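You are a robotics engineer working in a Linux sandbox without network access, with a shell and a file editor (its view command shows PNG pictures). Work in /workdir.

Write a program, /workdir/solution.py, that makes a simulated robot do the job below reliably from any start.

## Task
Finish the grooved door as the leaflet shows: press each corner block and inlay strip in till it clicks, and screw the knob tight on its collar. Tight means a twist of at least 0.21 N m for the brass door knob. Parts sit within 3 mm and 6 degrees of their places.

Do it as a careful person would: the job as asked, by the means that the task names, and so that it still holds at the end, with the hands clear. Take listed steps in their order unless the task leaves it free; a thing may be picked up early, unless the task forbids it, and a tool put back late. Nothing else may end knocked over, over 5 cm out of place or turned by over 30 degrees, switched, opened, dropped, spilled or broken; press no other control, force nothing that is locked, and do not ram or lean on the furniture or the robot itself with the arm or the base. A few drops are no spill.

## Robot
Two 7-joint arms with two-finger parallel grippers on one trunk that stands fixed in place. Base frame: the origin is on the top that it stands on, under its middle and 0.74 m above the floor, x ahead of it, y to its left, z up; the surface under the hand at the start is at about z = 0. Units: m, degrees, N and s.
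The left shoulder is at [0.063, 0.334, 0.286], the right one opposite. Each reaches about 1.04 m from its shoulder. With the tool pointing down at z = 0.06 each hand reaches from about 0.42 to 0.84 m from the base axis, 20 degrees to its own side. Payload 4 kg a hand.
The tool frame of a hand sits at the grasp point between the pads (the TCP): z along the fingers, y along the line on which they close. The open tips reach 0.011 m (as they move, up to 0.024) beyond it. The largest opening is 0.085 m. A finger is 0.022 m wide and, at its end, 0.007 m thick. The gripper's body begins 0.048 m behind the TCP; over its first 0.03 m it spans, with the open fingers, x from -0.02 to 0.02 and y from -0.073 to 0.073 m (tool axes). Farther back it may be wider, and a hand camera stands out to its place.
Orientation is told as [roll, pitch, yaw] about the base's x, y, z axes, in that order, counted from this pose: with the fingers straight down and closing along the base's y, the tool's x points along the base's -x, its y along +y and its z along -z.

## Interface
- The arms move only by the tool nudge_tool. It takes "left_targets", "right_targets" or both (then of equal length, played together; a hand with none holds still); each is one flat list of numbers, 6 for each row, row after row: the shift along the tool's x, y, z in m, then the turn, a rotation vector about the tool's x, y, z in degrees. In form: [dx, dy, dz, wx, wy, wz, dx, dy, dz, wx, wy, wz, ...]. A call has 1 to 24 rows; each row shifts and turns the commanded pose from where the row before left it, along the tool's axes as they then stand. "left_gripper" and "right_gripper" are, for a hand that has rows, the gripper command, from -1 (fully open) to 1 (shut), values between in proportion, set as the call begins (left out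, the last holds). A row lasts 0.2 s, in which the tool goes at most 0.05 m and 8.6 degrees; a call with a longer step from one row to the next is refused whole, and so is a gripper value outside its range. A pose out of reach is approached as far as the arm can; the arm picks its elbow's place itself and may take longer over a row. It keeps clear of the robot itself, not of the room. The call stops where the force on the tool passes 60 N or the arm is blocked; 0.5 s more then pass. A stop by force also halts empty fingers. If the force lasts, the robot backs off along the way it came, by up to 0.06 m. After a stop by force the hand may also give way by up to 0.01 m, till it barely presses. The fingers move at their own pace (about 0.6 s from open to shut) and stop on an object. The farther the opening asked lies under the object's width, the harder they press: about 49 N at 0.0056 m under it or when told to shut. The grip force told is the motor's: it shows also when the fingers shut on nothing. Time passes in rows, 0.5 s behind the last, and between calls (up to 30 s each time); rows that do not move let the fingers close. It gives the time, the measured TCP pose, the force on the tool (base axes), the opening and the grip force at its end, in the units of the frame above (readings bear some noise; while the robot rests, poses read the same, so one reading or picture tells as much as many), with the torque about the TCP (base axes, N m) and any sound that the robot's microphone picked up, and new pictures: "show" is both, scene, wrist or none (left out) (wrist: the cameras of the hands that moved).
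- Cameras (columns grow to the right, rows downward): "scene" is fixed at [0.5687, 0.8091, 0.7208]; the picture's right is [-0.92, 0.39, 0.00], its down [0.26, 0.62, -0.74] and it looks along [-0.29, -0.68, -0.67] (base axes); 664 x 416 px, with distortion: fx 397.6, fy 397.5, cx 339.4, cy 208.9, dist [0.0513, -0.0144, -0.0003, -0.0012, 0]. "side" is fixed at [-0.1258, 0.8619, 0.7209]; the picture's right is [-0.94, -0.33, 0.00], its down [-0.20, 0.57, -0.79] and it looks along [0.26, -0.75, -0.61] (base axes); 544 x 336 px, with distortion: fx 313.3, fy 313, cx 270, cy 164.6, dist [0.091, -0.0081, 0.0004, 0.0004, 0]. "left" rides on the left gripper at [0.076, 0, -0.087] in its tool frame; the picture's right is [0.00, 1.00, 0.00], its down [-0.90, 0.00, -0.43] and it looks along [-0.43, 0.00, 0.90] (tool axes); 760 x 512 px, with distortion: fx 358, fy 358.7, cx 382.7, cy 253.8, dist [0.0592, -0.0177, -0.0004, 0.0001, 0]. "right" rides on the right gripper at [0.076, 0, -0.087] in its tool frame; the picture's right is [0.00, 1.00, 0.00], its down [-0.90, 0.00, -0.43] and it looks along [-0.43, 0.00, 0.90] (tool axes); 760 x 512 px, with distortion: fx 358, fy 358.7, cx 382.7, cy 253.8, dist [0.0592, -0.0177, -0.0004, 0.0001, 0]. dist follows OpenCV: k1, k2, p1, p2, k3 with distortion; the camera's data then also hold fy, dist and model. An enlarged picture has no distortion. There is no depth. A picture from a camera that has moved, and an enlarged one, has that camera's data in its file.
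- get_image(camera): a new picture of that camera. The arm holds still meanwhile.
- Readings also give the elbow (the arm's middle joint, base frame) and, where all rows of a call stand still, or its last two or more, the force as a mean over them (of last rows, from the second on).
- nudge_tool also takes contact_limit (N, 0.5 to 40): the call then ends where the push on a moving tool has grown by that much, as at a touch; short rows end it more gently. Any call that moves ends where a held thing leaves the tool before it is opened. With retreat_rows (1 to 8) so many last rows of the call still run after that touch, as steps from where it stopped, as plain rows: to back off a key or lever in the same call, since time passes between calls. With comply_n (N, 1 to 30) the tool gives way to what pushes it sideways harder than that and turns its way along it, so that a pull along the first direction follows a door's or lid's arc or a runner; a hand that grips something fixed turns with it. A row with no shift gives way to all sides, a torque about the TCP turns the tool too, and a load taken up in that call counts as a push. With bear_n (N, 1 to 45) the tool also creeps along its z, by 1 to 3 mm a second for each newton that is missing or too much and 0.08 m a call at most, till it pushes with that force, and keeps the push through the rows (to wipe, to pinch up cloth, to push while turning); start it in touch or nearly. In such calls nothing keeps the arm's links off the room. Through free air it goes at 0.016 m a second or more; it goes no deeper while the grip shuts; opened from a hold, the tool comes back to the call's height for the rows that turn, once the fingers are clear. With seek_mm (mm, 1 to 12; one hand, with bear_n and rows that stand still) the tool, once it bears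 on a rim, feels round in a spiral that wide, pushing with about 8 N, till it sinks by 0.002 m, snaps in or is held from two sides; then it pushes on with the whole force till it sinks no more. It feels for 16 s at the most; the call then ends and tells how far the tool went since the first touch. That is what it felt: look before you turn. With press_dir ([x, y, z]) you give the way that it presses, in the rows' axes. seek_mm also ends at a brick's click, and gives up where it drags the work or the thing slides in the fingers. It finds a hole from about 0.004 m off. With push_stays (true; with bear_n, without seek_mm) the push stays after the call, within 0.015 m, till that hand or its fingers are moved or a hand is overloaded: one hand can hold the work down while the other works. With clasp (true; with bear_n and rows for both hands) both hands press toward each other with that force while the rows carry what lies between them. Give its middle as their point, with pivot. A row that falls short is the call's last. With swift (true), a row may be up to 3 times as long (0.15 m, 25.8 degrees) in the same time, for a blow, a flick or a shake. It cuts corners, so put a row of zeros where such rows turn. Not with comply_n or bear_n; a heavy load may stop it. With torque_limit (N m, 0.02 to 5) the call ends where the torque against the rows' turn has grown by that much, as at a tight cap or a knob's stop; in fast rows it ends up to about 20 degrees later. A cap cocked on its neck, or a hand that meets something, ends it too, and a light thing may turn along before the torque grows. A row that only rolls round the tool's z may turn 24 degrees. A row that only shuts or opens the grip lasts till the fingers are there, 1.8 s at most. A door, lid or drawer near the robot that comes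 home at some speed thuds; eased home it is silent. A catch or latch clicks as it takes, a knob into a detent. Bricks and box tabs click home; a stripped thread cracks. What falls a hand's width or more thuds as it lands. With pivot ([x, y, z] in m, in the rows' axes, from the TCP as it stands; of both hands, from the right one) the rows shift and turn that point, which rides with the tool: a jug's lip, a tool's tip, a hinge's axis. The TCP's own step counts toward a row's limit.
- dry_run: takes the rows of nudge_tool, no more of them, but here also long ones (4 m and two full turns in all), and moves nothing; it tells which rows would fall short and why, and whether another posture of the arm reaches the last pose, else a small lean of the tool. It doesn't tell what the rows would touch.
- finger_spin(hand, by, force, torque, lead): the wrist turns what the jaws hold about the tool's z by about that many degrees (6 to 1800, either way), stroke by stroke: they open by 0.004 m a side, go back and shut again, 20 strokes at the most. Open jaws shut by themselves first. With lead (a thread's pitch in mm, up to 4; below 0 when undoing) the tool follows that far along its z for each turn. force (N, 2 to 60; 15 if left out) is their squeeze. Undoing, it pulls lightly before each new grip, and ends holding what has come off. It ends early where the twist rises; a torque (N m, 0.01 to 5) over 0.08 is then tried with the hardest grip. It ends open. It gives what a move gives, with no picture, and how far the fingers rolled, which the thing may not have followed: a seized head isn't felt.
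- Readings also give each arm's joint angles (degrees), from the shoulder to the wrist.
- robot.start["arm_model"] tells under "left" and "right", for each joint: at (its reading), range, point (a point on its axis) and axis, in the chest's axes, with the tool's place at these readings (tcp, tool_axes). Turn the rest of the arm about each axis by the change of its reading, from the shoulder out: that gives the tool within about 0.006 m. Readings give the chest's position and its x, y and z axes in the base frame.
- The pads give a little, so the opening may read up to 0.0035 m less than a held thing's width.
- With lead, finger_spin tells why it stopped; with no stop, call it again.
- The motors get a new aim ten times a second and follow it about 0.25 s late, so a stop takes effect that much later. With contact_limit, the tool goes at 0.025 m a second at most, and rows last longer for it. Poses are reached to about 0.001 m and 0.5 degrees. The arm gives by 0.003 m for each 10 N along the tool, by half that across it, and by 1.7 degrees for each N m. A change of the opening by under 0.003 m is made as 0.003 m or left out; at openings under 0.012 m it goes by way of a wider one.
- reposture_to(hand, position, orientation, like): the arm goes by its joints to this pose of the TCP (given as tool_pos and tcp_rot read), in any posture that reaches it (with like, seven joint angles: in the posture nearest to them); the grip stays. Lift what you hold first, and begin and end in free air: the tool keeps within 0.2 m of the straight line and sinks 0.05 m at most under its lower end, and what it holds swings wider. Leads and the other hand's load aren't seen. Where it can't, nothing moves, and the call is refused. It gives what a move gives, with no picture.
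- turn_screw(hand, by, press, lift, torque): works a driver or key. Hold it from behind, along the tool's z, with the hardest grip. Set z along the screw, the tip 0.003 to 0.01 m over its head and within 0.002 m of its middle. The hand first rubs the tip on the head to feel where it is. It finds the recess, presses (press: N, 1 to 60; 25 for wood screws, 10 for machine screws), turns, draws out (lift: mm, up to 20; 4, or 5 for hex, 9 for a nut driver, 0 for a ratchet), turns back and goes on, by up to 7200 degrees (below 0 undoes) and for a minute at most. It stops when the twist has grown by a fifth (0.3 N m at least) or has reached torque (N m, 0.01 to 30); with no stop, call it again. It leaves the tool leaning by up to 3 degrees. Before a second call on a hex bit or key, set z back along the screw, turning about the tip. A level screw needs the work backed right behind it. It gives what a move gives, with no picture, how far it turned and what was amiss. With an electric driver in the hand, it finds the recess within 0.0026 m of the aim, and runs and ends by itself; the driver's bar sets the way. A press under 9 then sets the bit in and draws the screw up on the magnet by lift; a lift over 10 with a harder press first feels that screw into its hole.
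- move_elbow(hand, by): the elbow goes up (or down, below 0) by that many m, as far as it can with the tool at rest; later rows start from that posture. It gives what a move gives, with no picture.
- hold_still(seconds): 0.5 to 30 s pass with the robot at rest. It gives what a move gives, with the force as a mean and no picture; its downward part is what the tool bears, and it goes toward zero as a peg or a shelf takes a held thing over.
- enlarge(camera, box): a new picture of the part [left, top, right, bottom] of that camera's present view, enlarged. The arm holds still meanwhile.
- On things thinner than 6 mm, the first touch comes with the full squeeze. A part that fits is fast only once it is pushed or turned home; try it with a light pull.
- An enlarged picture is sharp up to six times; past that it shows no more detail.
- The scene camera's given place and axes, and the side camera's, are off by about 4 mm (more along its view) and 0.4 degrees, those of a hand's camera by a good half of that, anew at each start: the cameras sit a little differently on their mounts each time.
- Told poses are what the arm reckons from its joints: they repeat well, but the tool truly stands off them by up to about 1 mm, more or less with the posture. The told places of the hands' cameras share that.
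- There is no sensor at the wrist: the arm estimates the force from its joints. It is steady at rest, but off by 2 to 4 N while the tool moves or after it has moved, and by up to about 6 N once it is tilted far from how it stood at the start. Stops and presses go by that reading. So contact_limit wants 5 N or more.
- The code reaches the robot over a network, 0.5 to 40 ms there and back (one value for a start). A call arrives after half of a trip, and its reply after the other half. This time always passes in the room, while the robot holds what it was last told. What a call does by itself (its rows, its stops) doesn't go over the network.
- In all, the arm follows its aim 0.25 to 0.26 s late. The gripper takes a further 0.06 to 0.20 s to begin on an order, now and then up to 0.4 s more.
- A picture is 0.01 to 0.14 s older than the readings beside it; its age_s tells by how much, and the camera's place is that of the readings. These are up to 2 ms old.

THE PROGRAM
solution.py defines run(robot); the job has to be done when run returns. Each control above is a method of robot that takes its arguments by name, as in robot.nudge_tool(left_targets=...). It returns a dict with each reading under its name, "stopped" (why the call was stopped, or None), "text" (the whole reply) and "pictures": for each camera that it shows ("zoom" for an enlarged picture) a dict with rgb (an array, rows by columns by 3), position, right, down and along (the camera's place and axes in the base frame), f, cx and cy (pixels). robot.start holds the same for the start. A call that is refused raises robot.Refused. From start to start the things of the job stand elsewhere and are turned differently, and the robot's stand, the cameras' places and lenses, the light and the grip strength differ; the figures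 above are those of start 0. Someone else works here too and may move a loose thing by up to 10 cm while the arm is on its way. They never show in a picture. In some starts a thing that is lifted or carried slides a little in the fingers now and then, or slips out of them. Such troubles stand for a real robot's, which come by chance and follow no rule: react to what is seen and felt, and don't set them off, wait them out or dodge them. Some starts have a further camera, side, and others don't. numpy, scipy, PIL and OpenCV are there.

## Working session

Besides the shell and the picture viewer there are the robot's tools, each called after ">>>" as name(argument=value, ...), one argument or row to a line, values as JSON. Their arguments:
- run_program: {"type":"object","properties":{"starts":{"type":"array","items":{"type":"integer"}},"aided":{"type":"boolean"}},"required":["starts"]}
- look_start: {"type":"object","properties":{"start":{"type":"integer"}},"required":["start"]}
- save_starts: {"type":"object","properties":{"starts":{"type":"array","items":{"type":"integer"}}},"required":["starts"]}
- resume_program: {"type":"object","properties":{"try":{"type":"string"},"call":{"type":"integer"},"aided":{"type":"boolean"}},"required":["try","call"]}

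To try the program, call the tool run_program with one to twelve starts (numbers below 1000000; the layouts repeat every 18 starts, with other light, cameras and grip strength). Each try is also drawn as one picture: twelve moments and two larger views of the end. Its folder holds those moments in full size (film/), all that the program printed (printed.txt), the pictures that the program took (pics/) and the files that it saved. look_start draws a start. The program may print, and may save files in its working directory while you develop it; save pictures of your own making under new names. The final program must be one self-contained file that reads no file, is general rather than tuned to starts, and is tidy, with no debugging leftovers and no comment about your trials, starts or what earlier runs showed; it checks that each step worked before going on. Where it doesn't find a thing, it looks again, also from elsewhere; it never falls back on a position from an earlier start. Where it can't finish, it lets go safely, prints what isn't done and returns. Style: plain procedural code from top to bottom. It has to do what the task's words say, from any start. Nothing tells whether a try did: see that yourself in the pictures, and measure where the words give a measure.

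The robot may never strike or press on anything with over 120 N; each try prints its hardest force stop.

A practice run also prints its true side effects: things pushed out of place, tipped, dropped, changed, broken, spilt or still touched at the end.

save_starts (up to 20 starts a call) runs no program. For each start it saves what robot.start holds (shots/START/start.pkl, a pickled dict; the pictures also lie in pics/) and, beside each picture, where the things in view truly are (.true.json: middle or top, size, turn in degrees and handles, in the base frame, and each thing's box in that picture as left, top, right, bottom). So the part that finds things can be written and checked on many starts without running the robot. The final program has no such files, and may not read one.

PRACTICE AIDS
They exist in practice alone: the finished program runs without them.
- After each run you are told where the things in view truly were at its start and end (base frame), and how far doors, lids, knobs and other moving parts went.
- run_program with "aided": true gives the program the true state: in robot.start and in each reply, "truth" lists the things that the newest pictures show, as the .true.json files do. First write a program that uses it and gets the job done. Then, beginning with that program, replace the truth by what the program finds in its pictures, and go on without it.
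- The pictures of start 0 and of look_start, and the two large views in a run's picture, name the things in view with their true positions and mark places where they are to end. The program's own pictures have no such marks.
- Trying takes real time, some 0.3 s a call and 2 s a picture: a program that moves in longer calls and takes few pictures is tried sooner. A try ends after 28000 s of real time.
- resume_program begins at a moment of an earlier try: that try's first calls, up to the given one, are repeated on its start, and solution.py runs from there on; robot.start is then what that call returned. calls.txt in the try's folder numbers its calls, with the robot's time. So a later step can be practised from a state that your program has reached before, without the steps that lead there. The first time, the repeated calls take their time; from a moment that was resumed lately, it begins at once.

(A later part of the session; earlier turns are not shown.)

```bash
    load.grip = inv(tool_pose(hand)) @ part.pose
    close_on(hand, load)
    S.loose = [other for other in S.loose if other is not part]
    move(hand, shift(0, 0, 0.012) @ tool_pose(hand), 0.004)
    move(hand, shift(0, 0, HOVER) @ tool_pose(hand))
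    return hand


def see_load(hand, holder, view):
    """Measures in a view how a held part lies now; a part that slid has stayed flat between the pads."""
    load = S.load[holder]
    shape, tool = SHAPES[load.kind], tool_pose(holder)
    spread = [0.004, 0.001, 0.003, 1.5, 5, 1.5] if hand == holder else [0.005, 0.003, 0.004, 1.5, 5, 1.5]
    blurs = [0.002, 0.001, 0.0005, 0.00025, 0.00015]
    result = fit(shape, tool @ load.grip, [view], spread, blurs, tool)
    if result.share < 0.6:
        slides = product((-0.008, 0, 0.008), (0, 0.004), (-12, 0, 12))
        guesses = [tool @ shift(x, 0, z + 0.02) @ turn(Y, angle) @ shift(0, 0, -0.02) @ load.grip for x, z, angle in slides]
        result = best_fit(shape, guesses, [view], spread, blurs, tool)
    if result.share < 0.4:
        raise Trouble("the %s was not made out in the hand" % load.kind)
    return result.pose


def measure_grip(hand):
    load = S.load[hand]
    view = look(hand, place(tool_pose(hand) @ load.grip, SHAPES[load.kind].corners))
    load.grip = inv(view.tool) @ see_load(hand, hand, view)
    return view


def plan_handover(giver, seat):
    """Postures in which the other hand can take a strip by the sides of its head, if possible ready for its seat."""
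    taker, given, grips = OTHER[giver], S.load[giver], []
    for way, flip in product(ways_to_hold(given.kind), (0, 180)):
        off_top = lean(-way.frame[:3, 2])
        if off_top < 50 and abs(way.frame[0, 3] - inv(given.grip)[0, 3]) > 0.038:
            grip = firmest_grip(given.kind, way, shift(0, 0, 1), [], True)
            load = SimpleNamespace(kind=given.kind, grip=inv(grip.tool @ turn(Z, flip)), width=way.width)
            hand_spheres = np.vstack([HAND_SPHERES, finger_spheres(0.024)])
            gap = (cdist(*(place(inv(each.grip), hand_spheres[:, :3]) for each in (given, load)))
                   - hand_spheres[:, 3] - hand_spheres[:, 3:]).min()
            if gap > 0.008 and shows_an_end(taker, load):
                load.cost = off_top / 20 + abs(way.frame[0, 3]) / 0.03 + 2 * max(0, 1 - gap / 0.025)
                grips.append(load)
    grips = sorted(grips, key=lambda load: load.cost)[:24]
    for load in grips:
        load.cost += 0 if plan_seating(taker, load, seat) else 10
    choices = []
    for load in sorted(grips, key=lambda load: load.cost)[:4]:
        into_strip = given.grip[2, :3] + load.grip[2, :3]
        level = turn(X, -90 - heading(into_strip[1:])) if norm(into_strip[1:]) > 0.3 else turn(X, 90)
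        for _ in range(60):
            spot = S.random.uniform((0.18, -0.2, 0.1), (0.42, 0.2, 0.26))
            pose = shift(*spot) @ turn(Z, S.random.uniform(0, 360)) @ turn(X, S.random.normal(0, 12)) @ level
            giving, taking = pose @ inv(given.grip), pose @ inv(load.grip)
            first = best_posture(giver, [giving, giving @ shift(0, 0, -0.05)], finger_spheres(given.width, given), TRAVEL_FLOOR)
            second = first and best_posture(taker, [taking @ shift(0, 0, -0.05), taking], finger_spheres(0.024), TRAVEL_FLOOR, first)
            if second and off_table(spot[None])[0] < -0.04:
                choices.append(SimpleNamespace(giving=first, taking=second, load=load,
                                               cost=load.cost + first.cost + second.cost + 5 * spot[2]))
        if len(choices) >= 6:
            break
    return cheapest(choices)


def hand_over(giver, seat):
    """Passes a strip to the other hand; tells which hand that is."""
    plan = plan_handover(giver, seat)
    if not plan:
        raise Trouble("no way to hand the %s over" % S.load[giver].kind)
    taker, load = OTHER[giver], plan.load
    set_opening(taker, load.width + 0.016)
    go_alone(plan.giving)
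    travel(plan.taking)
    for back in (0.05, 0.022):
        move_exactly(taker, tool_pose(giver) @ S.load[giver].grip @ inv(load.grip) @ shift(0, 0, -back), 0.0015, 0.7)
        S.load[giver].grip = inv(tool_pose(giver)) @ see_load(taker, giver, look(taker))
    strip = tool_pose(giver) @ S.load[giver].grip
    if feel_towards(taker, strip @ inv(load.grip)) > 0.0025:
        raise Trouble("the fingers met something on the way to the %s" % load.kind)
    load.grip = inv(tool_pose(taker)) @ strip
    close_on(taker, load)
    let_go(giver, 0.008)
    move(giver, tool_pose(giver) @ shift(0, 0, -0.05), 0.015)
    return taker


def set_down(hand):
    """Lays the held part on a free spot that both hands reach, as nearly upright as the grip allows."""
    load, shape = S.load[hand], SHAPES[S.load[hand].kind]
    if load.kind in STRIP_LENGTH:
        rests = [turn(X, roll) for roll in (90, -90, 180, 0)]
    else:
        rests = [np.eye(4)] + [turn(X, 90) @ turn(Z, yaw) for yaw in range(0, 360, SYMMETRY[load.kind])] + [turn(X, 180)]
    cells = table_cells()
    solids = [planes for planes in things_near(S.door[:3, 3], reach=1.0) if planes is not TABLE_TOP]
    room = np.minimum(distance_to(solids, cells), -off_table(cells) - 0.02)
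    cells = cells[np.argsort(np.abs(cells[:, 1]) + 0.5 * np.abs(cells[:, 0] - 0.3) - 10 * np.minimum(room, 0.045))]
    for rest in rests:
        axes = [turn(Z, yaw) @ rest for yaw in range(0, 360, 30)]
        if lean(-(rest @ inv(load.grip))[:3, 2]) > 56:
            continue
        for cell in cells[:80]:
            choices = []
            for each in axes:
                pose = shift(*(cell - place(each, shape.middle))[:2], -place(each, shape.corners)[:, 2].min()) @ each
                tool, spine = pose @ inv(load.grip), spine_of(SimpleNamespace(kind=load.kind, pose=pose))
                fingers = place(tool, finger_points(load.width + 0.012))
                if distance_to(solids, np.vstack([fingers, spine])).min() > 0.012 and fingers[:, 2].min() > -0.001:
                    choices.append(best_posture(hand, [shift(0, 0, HOVER) @ tool, tool, tool @ shift(0, 0, -HOVER)]))
            plan = cheapest(choices)
            if plan:
                go_alone(plan)
                move(hand, shift(0, 0, 0.008) @ plan.poses[1])
                feel_towards(hand, plan.poses[1], 0.002, 6)
                part = SimpleNamespace(kind=load.kind, pose=tool_pose(hand) @ load.grip, failures=0)
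                part.seen, part.yaw = middle_of(part), heading(part.pose[:3, 0] if abs(part.pose[2, 0]) < 0.7 else part.pose[:3, 1])
                S.loose.append(part)
                let_go(hand, 0.006)
                move(hand, plan.poses[2])
                return
    raise Trouble("no free spot for the %s" % load.kind)


E
cat > dev/src/70_seating.py <<'E'
# ---------------------------------------------------------------- putting parts in their seats

# How far above its seat a part first meets the door, its neighbours or the stud, and how far above it it comes to rest.
MEETS = {"block": TENON, "collar": STUD_TOP - DOOR_TOP, "knob": 0.010, **{kind: 0.010 for kind in STRIP_LENGTH}}
RESTS_AT = {"block": 0.0012, "collar": 0.0, "knob": 0.0064, **{kind: 0.0012 for kind in STRIP_LENGTH}}


def see_door(view, held=()):
    """The door's pose as one close view shows it."""
    parts = [planes for part in S.seated for planes in moved(part.pose, SHAPES[part.kind].solids)]
    result = fit(DOOR, S.door, [view], [0.003, 0.003, 0.002, 0.4, 0.4, 0.7], [0.002, 0.001, 0.0005, 0.00025], None,
                 parts + list(held))
    if result.share < 0.4 or result.count < 40:
        raise Trouble("the door was not made out")
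    return result.pose


def aim(hand, seat):
    """Measures the held part and the door with the same camera; gives the tool pose in which the part would be seated."""
    load = S.load[hand]
    view = measure_grip(hand)
    if view.focal[0] > 1.1 * S.lens[hand].focal[0]:
        view = look(hand)
    return see_door(view, moved(view.tool @ load.grip, SHAPES[load.kind].solids)) @ seat @ inv(load.grip)


def down_for(hand):
    return (-tool_pose(hand)[2, :3]).tolist()


def insert(hand, plan):
    """Lines the held part up over its seat and lowers it in until it rests."""
    kind = S.load[hand].kind
    go_alone(plan)
    for _ in range(3):
        goal = aim(hand, plan.seat)
        above = shift(0, 0, MEETS[kind] + 0.004)
        for _ in range(3):
            move_exactly(hand, above @ goal, 0.0004, 0.25)
            last, goal = goal, aim(hand, plan.seat)
            change = step_between(last, goal)
            if norm(change[:3]) < 0.0008 and norm(change[3:]) < 1.5:
                break
        move_exactly(hand, above @ goal, 0.0004, 0.25)
        feel_towards(hand, shift(0, 0, RESTS_AT[kind] - 0.002) @ goal, 0.002)
        if tool_pose(hand)[2, 3] - goal[2, 3] > RESTS_AT[kind] + 0.0018:
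            nudge(hand, [np.zeros(6)] * 3, bear_n=10, seek_mm=3, press_dir=down_for(hand))
            check_load(hand)
        if tool_pose(hand)[2, 3] - goal[2, 3] < RESTS_AT[kind] + 0.0018:
            return goal
        rise(hand, MEETS[kind] + 0.02)
    raise Trouble("the %s did not go into its seat" % kind)


def see_seat(hand, kind, seat):
    """How far the part on a seat is from being home, as a shift and a turn; None if no such part is there."""
    shape = SHAPES[kind]
    view = look(hand)
    door = see_door(view, moved(S.door @ seat, shape.solids))
    close = look(hand, place(door @ seat, shape.corners)) if kind not in STRIP_LENGTH else view
    result = best_fit(shape, [door @ seat @ shift(0, 0, z) for z in (0, 0.003)], [close], [2e-4, 2e-4, 0.003, 1, 1, 0.5],
                      [0.001, 0.0005, 0.00025], door, moved(door, [DOOR_SLAB]))
    return step_between(door @ seat, result.pose) if result.share > 0.45 else None


def plan_press(point):
    """A posture for pressing down on a point with the tips of shut fingers."""
    choices, points = [], finger_points(0)
    for tilt in (0, 15, -15, 30, -30):
        for hand in HANDS:
            for yaw in heading(-tool_pose(hand)[:3, 0]) + np.arange(0, 360, 30):
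                axes = turn(Z, yaw) @ turn(Y, tilt) @ DOWN
                tips = place(axes, points)
                tool = shift(*(point - tips[tips[:, 2] < tips[:, 2].min() + 1e-4].mean(0))) @ axes
                posture = best_posture(hand, [shift(0, 0, 0.02) @ tool, tool])
                if posture:
                    posture.cost += abs(tilt) / 15 + reach_cost(hand, point) + is_parked(hand)
                    choices.append(posture)
        if choices and cheapest(choices).cost < 2:
            break
    if not choices:
        raise Trouble("no way to press on the seat")
    return cheapest(choices)


def press(point):
    """Presses on a point, harder and harder, until something clicks; tells with which hand."""
    plan, snaps = plan_press(point), S.snaps
    hand = plan.hand
    go_alone(plan)
    set_opening(hand, 0)
    feel_towards(hand, shift(0, 0, -0.003) @ plan.poses[1])
    for force in (25, 35, 45):
        if S.snaps == snaps:
            nudge(hand, [np.zeros(6)] * 5, bear_n=force, press_dir=down_for(hand))
    if S.snaps == snaps:
        nudge(hand, [np.r_[down_for(hand), 0, 0, 0] * 0.001] * 4)
    rise(hand, 0.05)
    return hand


def press_home(kind, seat):
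    """Presses a part that lies in its seat until it clicks, and checks that it sits flush."""
    reach = 0.35 * STRIP_LENGTH.get(kind, 0)
    for along in (0, reach, -reach):
        hand = press(place(S.door @ seat, [along, 0, HEAD_TOP]))
        set_opening(hand, 0.05)
        error = see_seat(hand, kind, seat)
        if error is None:
            raise Trouble("the %s is not in its seat" % kind)
        if S.snaps and error[2] < 0.0009:
            return
    raise Trouble("the %s did not click in" % kind)


E
cat > dev/src/80_knob.py <<'E'
# ---------------------------------------------------------------- the knob

def screw_tight(hand, goal):
    for _ in range(4):
        if "twist" in command("finger_spin", hand=hand, by=1080, force=20, torque=0.3, lead=1.0)["text"].split("stopped")[-1]:
            break
    S.load[hand] = None
    set_opening(hand, 0.045)
    rise(hand, 0.06)


E
cat > dev/src/90_run.py <<'E'
# ---------------------------------------------------------------- the job

def holder():
    return next((hand for hand in HANDS if S.load[hand]), None)


def fetch(kind, seat):
    """Gets a part of the kind into a hand that can seat it; gives the posture for doing so."""
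    for _ in range(6):
        hand = holder() or pick_up(find(kind, (S.door @ seat)[:3, 3]), seat)
        measure_grip(hand)
        plan = plan_seating(hand, S.load[hand], seat)
        if plan:
            return plan
        if kind in STRIP_LENGTH:
            hand_over(hand, seat)
        else:
            set_down(hand)
    raise Trouble("the %s could not be gripped for its seat" % kind)


def fit_part(kind, seat):
    plan = fetch(kind, seat)
    hand = plan.hand
    S.snaps = 0
    goal = insert(hand, plan)
    if kind == "knob":
        screw_tight(hand, goal)
        return
    let_go(hand)
    rise(hand, 0.025)
    if kind != "collar":
        press_home(kind, seat)


def get_ready(robot):
    start = robot.start
    S.robot, S.reading, S.snaps, S.random = robot, start, 0, np.random.default_rng(1)
    S.arms = {hand: read_arm(start, hand) for hand in HANDS}
    S.mount, S.load = dict.fromkeys(HANDS, CAMERA_MOUNT), dict.fromkeys(HANDS)
    S.leaflet, S.boards, S.loose, S.seated = [], [], [], []
    S.lens = {hand: make_view(start["pictures"][hand], hand) for hand in HANDS}
    for hand in HANDS:
        calibrate_camera(hand)
    locate_door(start)
    S.leaflet = moved(S.door, [LEAFLET_ZONE])
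    S.parking = {hand: find_parking(hand) for hand in HANDS}
    survey()


def run(robot):
    get_ready(robot)
    for kind, seat in SEATS:
        for attempt in range(6):
            try:
                fit_part(kind, seat)
                S.seated.append(SimpleNamespace(kind=kind, pose=S.door @ seat))
                break
            except Trouble as trouble:
                print("%s: %s" % (kind, trouble))
                back_off()
        else:
            break
    for hand in HANDS:
        park(hand)
E
python3 - <<'E'
p='/workdir/dev/src/40_motion.py'; s=open(p).read()
s=s.replace('''def park(hand):
    if not is_at(hand, S.parking[hand].poses[0], 0.02, 10):
''','''def is_parked(hand):
    return is_at(hand, S.parking[hand].poses[0], 0.02, 10)


def park(hand):
    if not is_parked(hand):
''')
s=s.replace('''def set_opening(''','''def rise(hand, height):
    """Lifts the tool straight up, also when it was pressing."""
    goal = shift(0, 0, height) @ tool_pose(hand)
    move(hand, goal, 0.015)
    if goal[2, 3] - tool_pose(hand)[2, 3] > 0.004:
        move(hand, goal)


def check_load(hand):
    if S.load[hand] and opening_of(hand) < S.load[hand].width - 0.006:
        raise Trouble("the %s slipped out of the fingers" % S.load[hand].kind)


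def back_off():
    """After a mishap: notes what the hands still hold, and draws them away from whatever they are at."""
    command("hold_still", seconds=1)
    for hand in HANDS:
        if S.load[hand] and opening_of(hand) < S.load[hand].width - 0.006:
            S.load[hand] = None
    for hand in sorted(HANDS, key=lambda hand: bool(S.load[hand])):
        if tool_pose(hand)[2, 3] < 0.075:
            nudge(hand, rows_through(hand, [shift(0, 0, 0.045) @ tool_pose(hand)], 0.015))
        elif not S.load[hand] and norm(tool_pose(hand)[:3, 3] - tool_pose(OTHER[hand])[:3, 3]) < 0.2:
            nudge(hand, [np.array([0, 0, -0.015, 0, 0, 0])] * 3)


def set_opening(''')
s=s.replace('''    """Opens or shuts the fingers, and waits until they rest."""
    for _ in range(3):
        before = opening_of(hand)
        nudge(hand, [np.zeros(6)], **{hand + "_gripper": float(np.clip(1 - 2 * opening / WIDEST, -1, 1))})
        if abs(opening_of(hand) - opening) < 0.0015 or abs(opening_of(hand) - before) < 0.0003:
            return
''','''    """Opens or shuts the fingers, and waits until they rest."""
    for _ in range(3):
        before = opening_of(hand)
        if abs(before - opening) < 0.0012:
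            return
        nudge(hand, [np.zeros(6)], **{hand + "_gripper": float(np.clip(1 - 2 * opening / WIDEST, -1, 1))})
        if abs(opening_of(hand) - before) < 0.0003:
            return
''')
s=s.rstrip('\n')+'\n\n\n'
open(p,'w').write(s)
p='/workdir/dev/src/52_finding.py'; s=open(p).read()
s=s.replace("seen=seen, yaw=yaw, merit=merit))","seen=seen, yaw=yaw, merit=merit, failures=0))")
open(p,'w').write(s)
E
cat > dev/hooks.py <<'E'


# ================= dev hooks (never in the final file) =================
import pickle, time, traceback, functools, sys
cv2.setNumThreads(1)
np.set_printoptions(precision=4, suppress=True, linewidth=200)
MM = np.array([1e3, 1e3, 1e3, 1, 1, 1])
DBG = SimpleNamespace(n=0, truth={}, tag='', calls=0, depth=0, stack=[])
CALLF = open('calls.pkl', 'wb'); LOGF = open('log.txt', 'a')
def log(*a): print('[%.0f #%d]' % (S.reading['t'], DBG.calls) + ' ' * DBG.depth, *a, file=LOGF, flush=True)
def notes(r=None):
    r = r or S.reading
    return [l[:200] for l in r['text'].split('\n') if not l.startswith(('t:', 'left_', 'right_', 'chest', 'stops so')) and 'joints allow' not in l]
def st(h, tag=''):
    r = S.reading; log(tag, r[h+'_tool_pos'], r[h+'_tcp_rot'], 'F', r[h+'_force'], 'T', r[h+'_ft_torque'], 'w', r[h+'_grip_width'])
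def state():
    keep = {k: getattr(S, k, None) for k in ('door', 'mount', 'leaflet', 'boards', 'seated', 'load', 'arms', 'parking', 'snaps')}
    keep['loose'] = [SimpleNamespace(**{a: b for a, b in vars(p).items() if a != 'view'}) for p in getattr(S, 'loose', [])]
    return keep
_make_view = make_view
def make_view(picture, hand=None):
    v = _make_view(picture, hand)
    DBG.n += 1; v.n = DBG.n
    d = dict(picture); d['rgb'] = cv2.imencode('.png', np.asarray(picture['rgb'])[..., ::-1])[1]
    pickle.dump(dict(picture=d, hand=hand, reading={k: x for k, x in S.reading.items() if k != 'pictures'}, S=state(), tag='/'.join(DBG.stack), truth=DBG.truth, call=DBG.calls), open('v%03d.pkl' % DBG.n, 'wb'))
    return v
class Spy:
    def __init__(s, robot): s.r = robot; s.start = robot.start; s.Refused = robot.Refused
    def __getattr__(s, name):
        def call(**k):
            out = getattr(s.r, name)(**k)
            DBG.calls += 1
            pickle.dump((name, k, {a: b for a, b in out.items() if a not in ('pictures', 'truth')}), CALLF); CALLF.flush()
            if 'truth' in out and out.get('pictures'): DBG.truth = out['truth']
            if name not in ('get_image', 'enlarge', 'dry_run'):
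                n = notes(out)
                if n: print('[%.0f #%d]   ! %s: %s' % (out['t'], DBG.calls, name, n), file=LOGF, flush=True)
            return out
        return call
def brief(x):
    if isinstance(x, np.ndarray) and x.shape == (4, 4): return 'P(%s|%s)' % (np.round(x[:3, 3] * 1e3, 1), np.round(Rotation.from_matrix(x[:3, :3]).as_euler('xyz', degrees=True), 1))
    if isinstance(x, np.ndarray): return str((x * MM).round(2) if x.shape == (6,) else x.round(4))
    if isinstance(x, float): return '%.4f' % x
    if isinstance(x, SimpleNamespace):
        if hasattr(x, 'rgb'): return 'v%d' % x.n
        return '{' + ' '.join('%s=%s' % (k, brief(v.round() if k == 'joints' else v)) for k, v in vars(x).items() if k in ('hand', 'kind', 'pose', 'joints', 'cost', 'gap', 'load', 'grip', 'opening', 'share', 'count', 'giving', 'taking', 'merit')) + '}'
    if isinstance(x, (list, tuple)): return '[%d]' % len(x)
    return str(x)
def trace(name, args=True, enter=False, after=None):
    f = globals()[name]
    @functools.wraps(f)
    def g(*a, **k):
        t0 = time.process_time()
        if enter: log('>', name, *(brief(x) for x in a if args))
        DBG.stack.append(name); DBG.depth += enter
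        try: r = f(*a, **k)
        except Trouble as e:
            DBG.stack.pop(); DBG.depth -= enter; log('X', name, 'TROUBLE', e); raise
        DBG.stack.pop(); DBG.depth -= enter
        cpu = time.process_time() - t0
        if not enter or r is not None or after: log('<', name, *(brief(x) for x in a if args and not enter), '->', brief(r), after(r, *a) if after else '', '(cpu %.1f)' % cpu if cpu > 1 else '')
        return r
    globals()[name] = g
_fit = fit
def fit(*a, **k):
    r = _fit(*a, **k); DBG.fit = r; return r
_best_fit = best_fit
def best_fit(*a):
    r = _best_fit(*a); DBG.fit = r; return r
lastfit = lambda *a: 'share %.2f n %d v%d' % (DBG.fit.share, DBG.fit.count, DBG.n)
def tool_state(r, hand, *a):
    x = S.reading; return '%s F%s w%s' % (brief(tool_pose(hand)), x[hand + '_force'], x[hand + '_grip_width'])
for n in ('fit_part', 'fetch', 'find', 'pick_up', 'hand_over', 'set_down', 'insert', 'press_home', 'screw_tight', 'back_off', 'search_near', 'rake'):
    if n in globals(): trace(n, enter=True, args=n in ('fit_part', 'search_near'))
trace('survey', enter=True, after=lambda r: '%s boards %d ' % (brief(S.door), len(S.boards)) + ' '.join('%s%s' % (p.kind, middle_of(p)[:2].round(3)) for p in S.loose))
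trace('examine', args=False, after=lambda r, p: brief(p) + ' v%d' % DBG.n)
trace('recognise', args=False)
for n in ('plan_grasp', 'plan_handover', 'find_door'): trace(n, args=False)
trace('take_posture')
trace('calibrate_camera', after=lambda r, h: brief(step_between(CAMERA_MOUNT, S.mount[h])))
trace('see_load', args=False, after=lambda r, h, o, v: 'grip change %s %s' % (brief(step_between(tool_pose(o) @ S.load[o].grip, r)), lastfit()))
for n in ('see_door', 'see_seat'): trace(n, args=False, after=lastfit)
trace('aim', args=False, after=lambda r, h, s: 'to go ' + brief(step_between(tool_pose(h), r)))
for n in ('feel_towards', 'close_on'): trace(n, args=False, after=tool_state)
trace('press', args=False)
_nudge = nudge
def nudge(hand, rows, **o):
    r = _nudge(hand, rows, **o)
    if 'bear_n' in o or 'torque_limit' in o: log('nudge', {a: b for a, b in o.items() if a != 'press_dir'}, tool_state(r, hand), 'T', S.reading[hand + '_ft_torque'])
    return r
_run = run
def run(robot):
    try: _run(Spy(robot))
    finally: log('END seated', len(S.seated), 'cpu %.0f' % time.process_time())
E
cat > dev/build.sh <<'E'
#!/bin/bash
# build.sh            -> final solution.py ; build.sh dev [extra.py..] -> with hooks
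cd /workdir
if [ -z "$1" ]; then cat dev/src/*.py > solution.py; else shift; (echo "import os; os.environ['OPENBLAS_NUM_THREADS']=os.environ['OMP_NUM_THREADS']='1'"; cat dev/src/*.py dev/hooks.py "$@") > solution.py; fi
python3 -m py_compile solution.py && wc -l solution.py; python3 -m pyflakes solution.py 2>/dev/null
E
dev/build.sh dev
cat > dev/t.py <<'E'
exec(open('/workdir/dev/off.py').read())
S.random=np.random.default_rng(0)
for d in SURVEYS[int(sys.argv[1])::2]:
    if d[-2:]=='34': continue
    R=pickle.load(open('/tmp/rec_%s.pkl'%d[-2:],'rb')); vs=views(d,'survey'); S.boards=find_boards(vs); S.seated=[]
    S.lens={v.hand:v for v in vs}; S.parking={h:find_parking(h) for h in HANDS}
    for h in HANDS:
        S.reading[h+'_joint angles']=S.parking[h].joints; P=S.parking[h].poses[0]; S.reading[h+'_tool_pos']=P[:3,3]; S.reading[h+'_tcp_rot']=Rotation.from_matrix((P@DOWN)[:3,:3]).as_euler('xyz',degrees=True)
    S.loose=[SimpleNamespace(kind=r[1],pose=r[2],failures=0) for r in R]; s=d[-7:]; t0=time.time()
    for kind,seat in SEATS:
        S.load=dict.fromkeys(HANDS)
        part=min([p for p in S.loose if p.kind==kind],key=lambda p:norm(middle_of(p)-(S.door@seat)[:3,3]))
        p=plan_grasp(part,seat); S.loose=[q for q in S.loose if q is not part]
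        if not p: s+=' | %s NONE %s'%(kind,middle_of(part).round(3))
        else:
            s+=' | %s %s%.1f'%(kind[:2],p.hand[0],p.cost); sl=lean(-p.poses[1][:3,2]); s+=('/%d'%sl if sl>5 else '')+('/o%d'%((p.opening-p.load.width)*500) if p.opening-p.load.width<0.013 else '')
            h=p.hand; S.load[h]=p.load
            for k in range(2):
                if plan_seating(h,S.load[h],seat): break
                if kind not in STRIP_LENGTH: s+=' RELAY'; break
                q=plan_handover(h,seat)
                if not q: s+=' NOHAND'; break
                s+=' H%.1f'%q.cost; S.load[h]=None; h=OTHER[h]; S.load[h]=q.load
        S.seated.append(SimpleNamespace(kind=kind,pose=S.door@seat))
    print(s,'%.0fs'%(time.time()-t0),flush=True)
E
dev/par.sh dev/t.py
```

```text
1748 solution.py
start18 | bl r1.8 | bl r3.0/22 | bl r1.7 | bl r4.2/29 | lo l6.9 H2.1 | lo r2.3 | sh r5.7 H2.9 | sh r7.0/15 H3.2 | br l6.2 H2.1 | co r3.4/29 | kn r1.3 3s
start20 | bl r4.1/28 | bl r2.3/14 | bl r1.6 | bl r3.3/29 | lo l2.5 | lo l2.4 | sh l6.5 H2.6 | sh r5.9 H2.3 | br l5.9 H2.3 | co r1.3 | kn r1.2/14 3s
start22 | bl r5.1/6 | bl r3.7/29 | bl r1.7 | bl r3.7/29 | lo r6.6 H2.3 | lo l1.9 | sh r8.8/o2 H3.4 | sh r6.4 H2.6 | br l5.9 H2.2 | co r1.5 | kn r0.6 4s
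start24 | bl r2.4 | bl l3.9/14 | bl r1.9 | bl l3.6/13 | lo l1.7 | lo l6.0 H2.5 | sh r1.5 | sh l6.5 H2.5 | br l6.7 H2.2 | co r1.5 | kn r0.8 3s
start26 | bl r2.6 | bl r2.8/15 | bl r1.5 | bl r1.7 | lo r2.2 | lo r2.3 | sh l6.4 H2.2 | sh r5.9 H2.2 | br l6.0 H2.6 | co l4.0/29 | kn r1.8/29 3s
start28 | bl r2.5 | bl l2.3 | bl r4.7/14 | bl r1.6 | lo l6.2 H2.1 | lo l2.7/14 | sh r6.8 H2.2 | sh l6.5 H2.2 | br l5.9 H2.1 | co r1.4 | kn r0.8 2s
start30 | bl r3.0/30 | bl r2.9/15 | bl r1.8 | bl r2.0 | lo l1.8 | lo l6.1 H2.7 | sh l6.5 H2.4 | sh r6.1 H2.5 | br r7.0 H1.9 | co r1.5 | kn l1.5 2s
start32 | bl r3.4/15 | bl r3.8/29 | bl l5.2/30 | bl r1.8 | lo r6.6 H2.2 | lo l1.9 | sh r7.1/o2 H2.5 | sh r6.1 H2.4 | br l6.6 H2.1 | co r3.0/29 | kn r0.9 3s
start19 | bl l2.2 | bl r1.8 | bl r2.8 | bl r4.0/14 | lo l1.6 | lo l1.9 | sh r1.4 | sh r6.2 H2.1 | br l6.4 H2.2 | co l2.6 | kn r0.6 2s
start21 | bl r2.0 | bl r2.4 | bl r1.5 | bl r2.4/15 | lo r8.9/15 H3.5 | lo r2.3 | sh r8.9/15 H2.2 | sh r6.9 H2.5 | br l6.1 H2.2 | co l2.1 | kn r0.9 3s
start23 | bl r1.9 | bl r2.2 | bl r2.1 | bl r1.7 | lo l1.9 | lo l5.8 H2.4 | short strip NONE [ 0.103 -0.014  0.006] | sh l6.5 H2.3 | br l1.5 | co r2.3/14 | kn r0.5 2s
start25 | bl r2.2 | bl r3.6/29 | bl r1.8 | bl r3.1/15 | lo l2.2 | lo r6.4 H3.3 | sh l6.9 H2.7 | sh r6.0 H2.3 | br l1.6 | co r2.2/15 | kn r2.1/14 3s
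start27 | bl r1.6 | bl l2.2 | bl r1.9 | bl r1.5 | lo l6.5 H2.4 | lo l1.9 | short strip NONE [0.094 0.068 0.006] | sh l6.3 H2.3 | br l6.1 H2.1 | co r2.3/14 | kn r0.8 3s
start29 | bl r3.4/21 | bl r2.4/15 | bl r2.5 | bl r1.7 | lo l2.7/14 | lo l2.7/14 | sh l6.3 H2.6 | sh r6.7 H2.4 | br l6.1 H2.1 | co r1.2 | kn r0.8 3s
start31 | bl r1.9 | bl r3.2/22 | bl r1.6 | bl r1.8 | lo l1.7 | lo l6.2 H2.8 | sh r5.9 H2.5 | sh r6.9 H2.4 | br l1.3 | co l2.8 | kn r0.8 2s
start33 | bl r1.9 | bl l3.7/14 | bl l2.9 | bl r1.8 | lo l6.3 H2.3 | lo l2.3 | sh l6.2 H2.8 | sh r6.1 H2.9 | br l6.0 H2.0 | co r1.4 | kn l1.6 3s
start35 | bl r2.8 | bl r2.7 | bl r1.7 | bl r4.9/29 | lo l6.1 H2.2 | lo l2.0 | sh l6.3 H2.1 | sh r6.6 H2.4 | br l6.3 H2.2 | co r1.3 | kn l1.5 3s
```

```bash
cd /workdir; ls dev dev/src; wc -l dev/src/*; cat dev/build.sh dev/hooks.py
```

```text
dev:
build.sh
exp_null.py
exp_survey.py
hooks.py
kin0.py
lay.py
lib0.py
lib1.py
m.png
m2.png
mont.py
off.py
par.sh
src
t.py
t2.py
t3.py
tri.py

dev/src:
00_head.py
10_geometry.py
20_things.py
30_arms.py
40_motion.py
50_vision.py
52_finding.py
55_looking.py
60_grasping.py
70_seating.py
80_knob.py
90_run.py
   27 dev/src/00_head.py
  119 dev/src/10_geometry.py
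   79 dev/src/20_things.py
  264 dev/src/30_arms.py
  166 dev/src/40_motion.py
  189 dev/src/50_vision.py
  149 dev/src/52_finding.py
  191 dev/src/55_looking.py
  278 dev/src/60_grasping.py
  115 dev/src/70_seating.py
   11 dev/src/80_knob.py
   65 dev/src/90_run.py
 1653 total
#!/bin/bash
# build.sh            -> final solution.py ; build.sh dev [extra.py..] -> with hooks
cd /workdir
if [ -z "$1" ]; then cat dev/src/*.py > solution.py; else shift; (echo "import os; os.environ['OPENBLAS_NUM_THREADS']=os.environ['OMP_NUM_THREADS']='1'"; cat dev/src/*.py dev/hooks.py "$@") > solution.py; fi
python3 -m py_compile solution.py && wc -l solution.py; python3 -m pyflakes solution.py 2>/dev/null


# ================= dev hooks (never in the final file) =================
import pickle, time, traceback, functools, sys
cv2.setNumThreads(1)
np.set_printoptions(precision=4, suppress=True, linewidth=200)
MM = np.array([1e3, 1e3, 1e3, 1, 1, 1])
DBG = SimpleNamespace(n=0, truth={}, tag='', calls=0, depth=0, stack=[])
CALLF = open('calls.pkl', 'wb'); LOGF = open('log.txt', 'a')
def log(*a): print('[%.0f #%d]' % (S.reading['t'], DBG.calls) + ' ' * DBG.depth, *a, file=LOGF, flush=True)
def notes(r=None):
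    r = r or S.reading
    return [l[:200] for l in r['text'].split('\n') if not l.startswith(('t:', 'left_', 'right_', 'chest', 'stops so')) and 'joints allow' not in l]
def st(h, tag=''):
    r = S.reading; log(tag, r[h+'_tool_pos'], r[h+'_tcp_rot'], 'F', r[h+'_force'], 'T', r[h+'_ft_torque'], 'w', r[h+'_grip_width'])
def state():
    keep = {k: getattr(S, k, None) for k in ('door', 'mount', 'leaflet', 'boards', 'seated', 'load', 'arms', 'parking', 'snaps')}
    keep['loose'] = [SimpleNamespace(**{a: b for a, b in vars(p).items() if a != 'view'}) for p in getattr(S, 'loose', [])]
    return keep
_make_view = make_view
def make_view(picture, hand=None):
    v = _make_view(picture, hand)
    DBG.n += 1; v.n = DBG.n
    d = dict(picture); d['rgb'] = cv2.imencode('.png', np.asarray(picture['rgb'])[..., ::-1])[1]
    pickle.dump(dict(picture=d, hand=hand, reading={k: x for k, x in S.reading.items() if k != 'pictures'}, S=state(), tag='/'.join(DBG.stack), truth=DBG.truth, call=DBG.calls), open('v%03d.pkl' % DBG.n, 'wb'))
    return v
class Spy:
    def __init__(s, robot): s.r = robot; s.start = robot.start; s.Refused = robot.Refused
    def __getattr__(s, name):
        def call(**k):
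            out = getattr(s.r, name)(**k)
            DBG.calls += 1
            pickle.dump((name, k, {a: b for a, b in out.items() if a not in ('pictures', 'truth')}), CALLF); CALLF.flush()
            if 'truth' in out and out.get('pictures'): DBG.truth = out['truth']
            if name not in ('get_image', 'enlarge', 'dry_run'):
                n = notes(out)
                if n: print('[%.0f #%d]   ! %s: %s' % (out['t'], DBG.calls, name, n), file=LOGF, flush=True)
            return out
        return call
def brief(x):
    if isinstance(x, np.ndarray) and x.shape == (4, 4): return 'P(%s|%s)' % (np.round(x[:3, 3] * 1e3, 1), np.round(Rotation.from_matrix(x[:3, :3]).as_euler('xyz', degrees=True), 1))
    if isinstance(x, np.ndarray): return str((x * MM).round(2) if x.shape == (6,) else x.round(4))
    if isinstance(x, float): return '%.4f' % x
    if isinstance(x, SimpleNamespace):
        if hasattr(x, 'rgb'): return 'v%d' % x.n
        return '{' + ' '.join('%s=%s' % (k, brief(v.round() if k == 'joints' else v)) for k, v in vars(x).items() if k in ('hand', 'kind', 'pose', 'joints', 'cost', 'gap', 'load', 'grip', 'opening', 'share', 'count', 'giving', 'taking', 'merit')) + '}'
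    if isinstance(x, (list, tuple)): return '[%d]' % len(x)
    return str(x)
def trace(name, args=True, enter=False, after=None):
    f = globals()[name]
    @functools.wraps(f)
    def g(*a, **k):
        t0 = time.process_time()
        if enter: log('>', name, *(brief(x) for x in a if args))
        DBG.stack.append(name); DBG.depth += enter
        try: r = f(*a, **k)
        except Trouble as e:
            DBG.stack.pop(); DBG.depth -= enter; log('X', name, 'TROUBLE', e); raise
        DBG.stack.pop(); DBG.depth -= enter
        cpu = time.process_time() - t0
        if not enter or r is not None or after: log('<', name, *(brief(x) for x in a if args and not enter), '->', brief(r), after(r, *a) if after else '', '(cpu %.1f)' % cpu if cpu > 1 else '')
        return r
    globals()[name] = g
_fit = fit
def fit(*a, **k):
    r = _fit(*a, **k); DBG.fit = r; return r
_best_fit = best_fit
def best_fit(*a):
    r = _best_fit(*a); DBG.fit = r; return r
lastfit = lambda *a: 'share %.2f n %d v%d' % (DBG.fit.share, DBG.fit.count, DBG.n)
def tool_state(r, hand, *a):
    x = S.reading; return '%s F%s w%s' % (brief(tool_pose(hand)), x[hand + '_force'], x[hand + '_grip_width'])
for n in ('fit_part', 'fetch', 'find', 'pick_up', 'hand_over', 'set_down', 'insert', 'press_home', 'screw_tight', 'back_off', 'search_near', 'rake'):
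    if n in globals(): trace(n, enter=True, args=n in ('fit_part', 'search_near'))
trace('survey', enter=True, after=lambda r: '%s boards %d ' % (brief(S.door), len(S.boards)) + ' '.join('%s%s' % (p.kind, middle_of(p)[:2].round(3)) for p in S.loose))
trace('examine', args=False, after=lambda r, p: brief(p) + ' v%d' % DBG.n)
trace('recognise', args=False)
for n in ('plan_grasp', 'plan_handover', 'find_door'): trace(n, args=False)
trace('take_posture')
trace('calibrate_camera', after=lambda r, h: brief(step_between(CAMERA_MOUNT, S.mount[h])))
trace('see_load', args=False, after=lambda r, h, o, v: 'grip change %s %s' % (brief(step_between(tool_pose(o) @ S.load[o].grip, r)), lastfit()))
for n in ('see_door', 'see_seat'): trace(n, args=False, after=lastfit)
trace('aim', args=False, after=lambda r, h, s: 'to go ' + brief(step_between(tool_pose(h), r)))
for n in ('feel_towards', 'close_on'): trace(n, args=False, after=tool_state)
trace('press', args=False)
_nudge = nudge
def nudge(hand, rows, **o):
    r = _nudge(hand, rows, **o)
    if 'bear_n' in o or 'torque_limit' in o: log('nudge', {a: b for a, b in o.items() if a != 'press_dir'}, tool_state(r, hand), 'T', S.reading[hand + '_ft_torque'])
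    return r
_run = run
def run(robot):
    try: _run(Spy(robot))
    finally: log('END seated', len(S.seated), 'cpu %.0f' % time.process_time())
```

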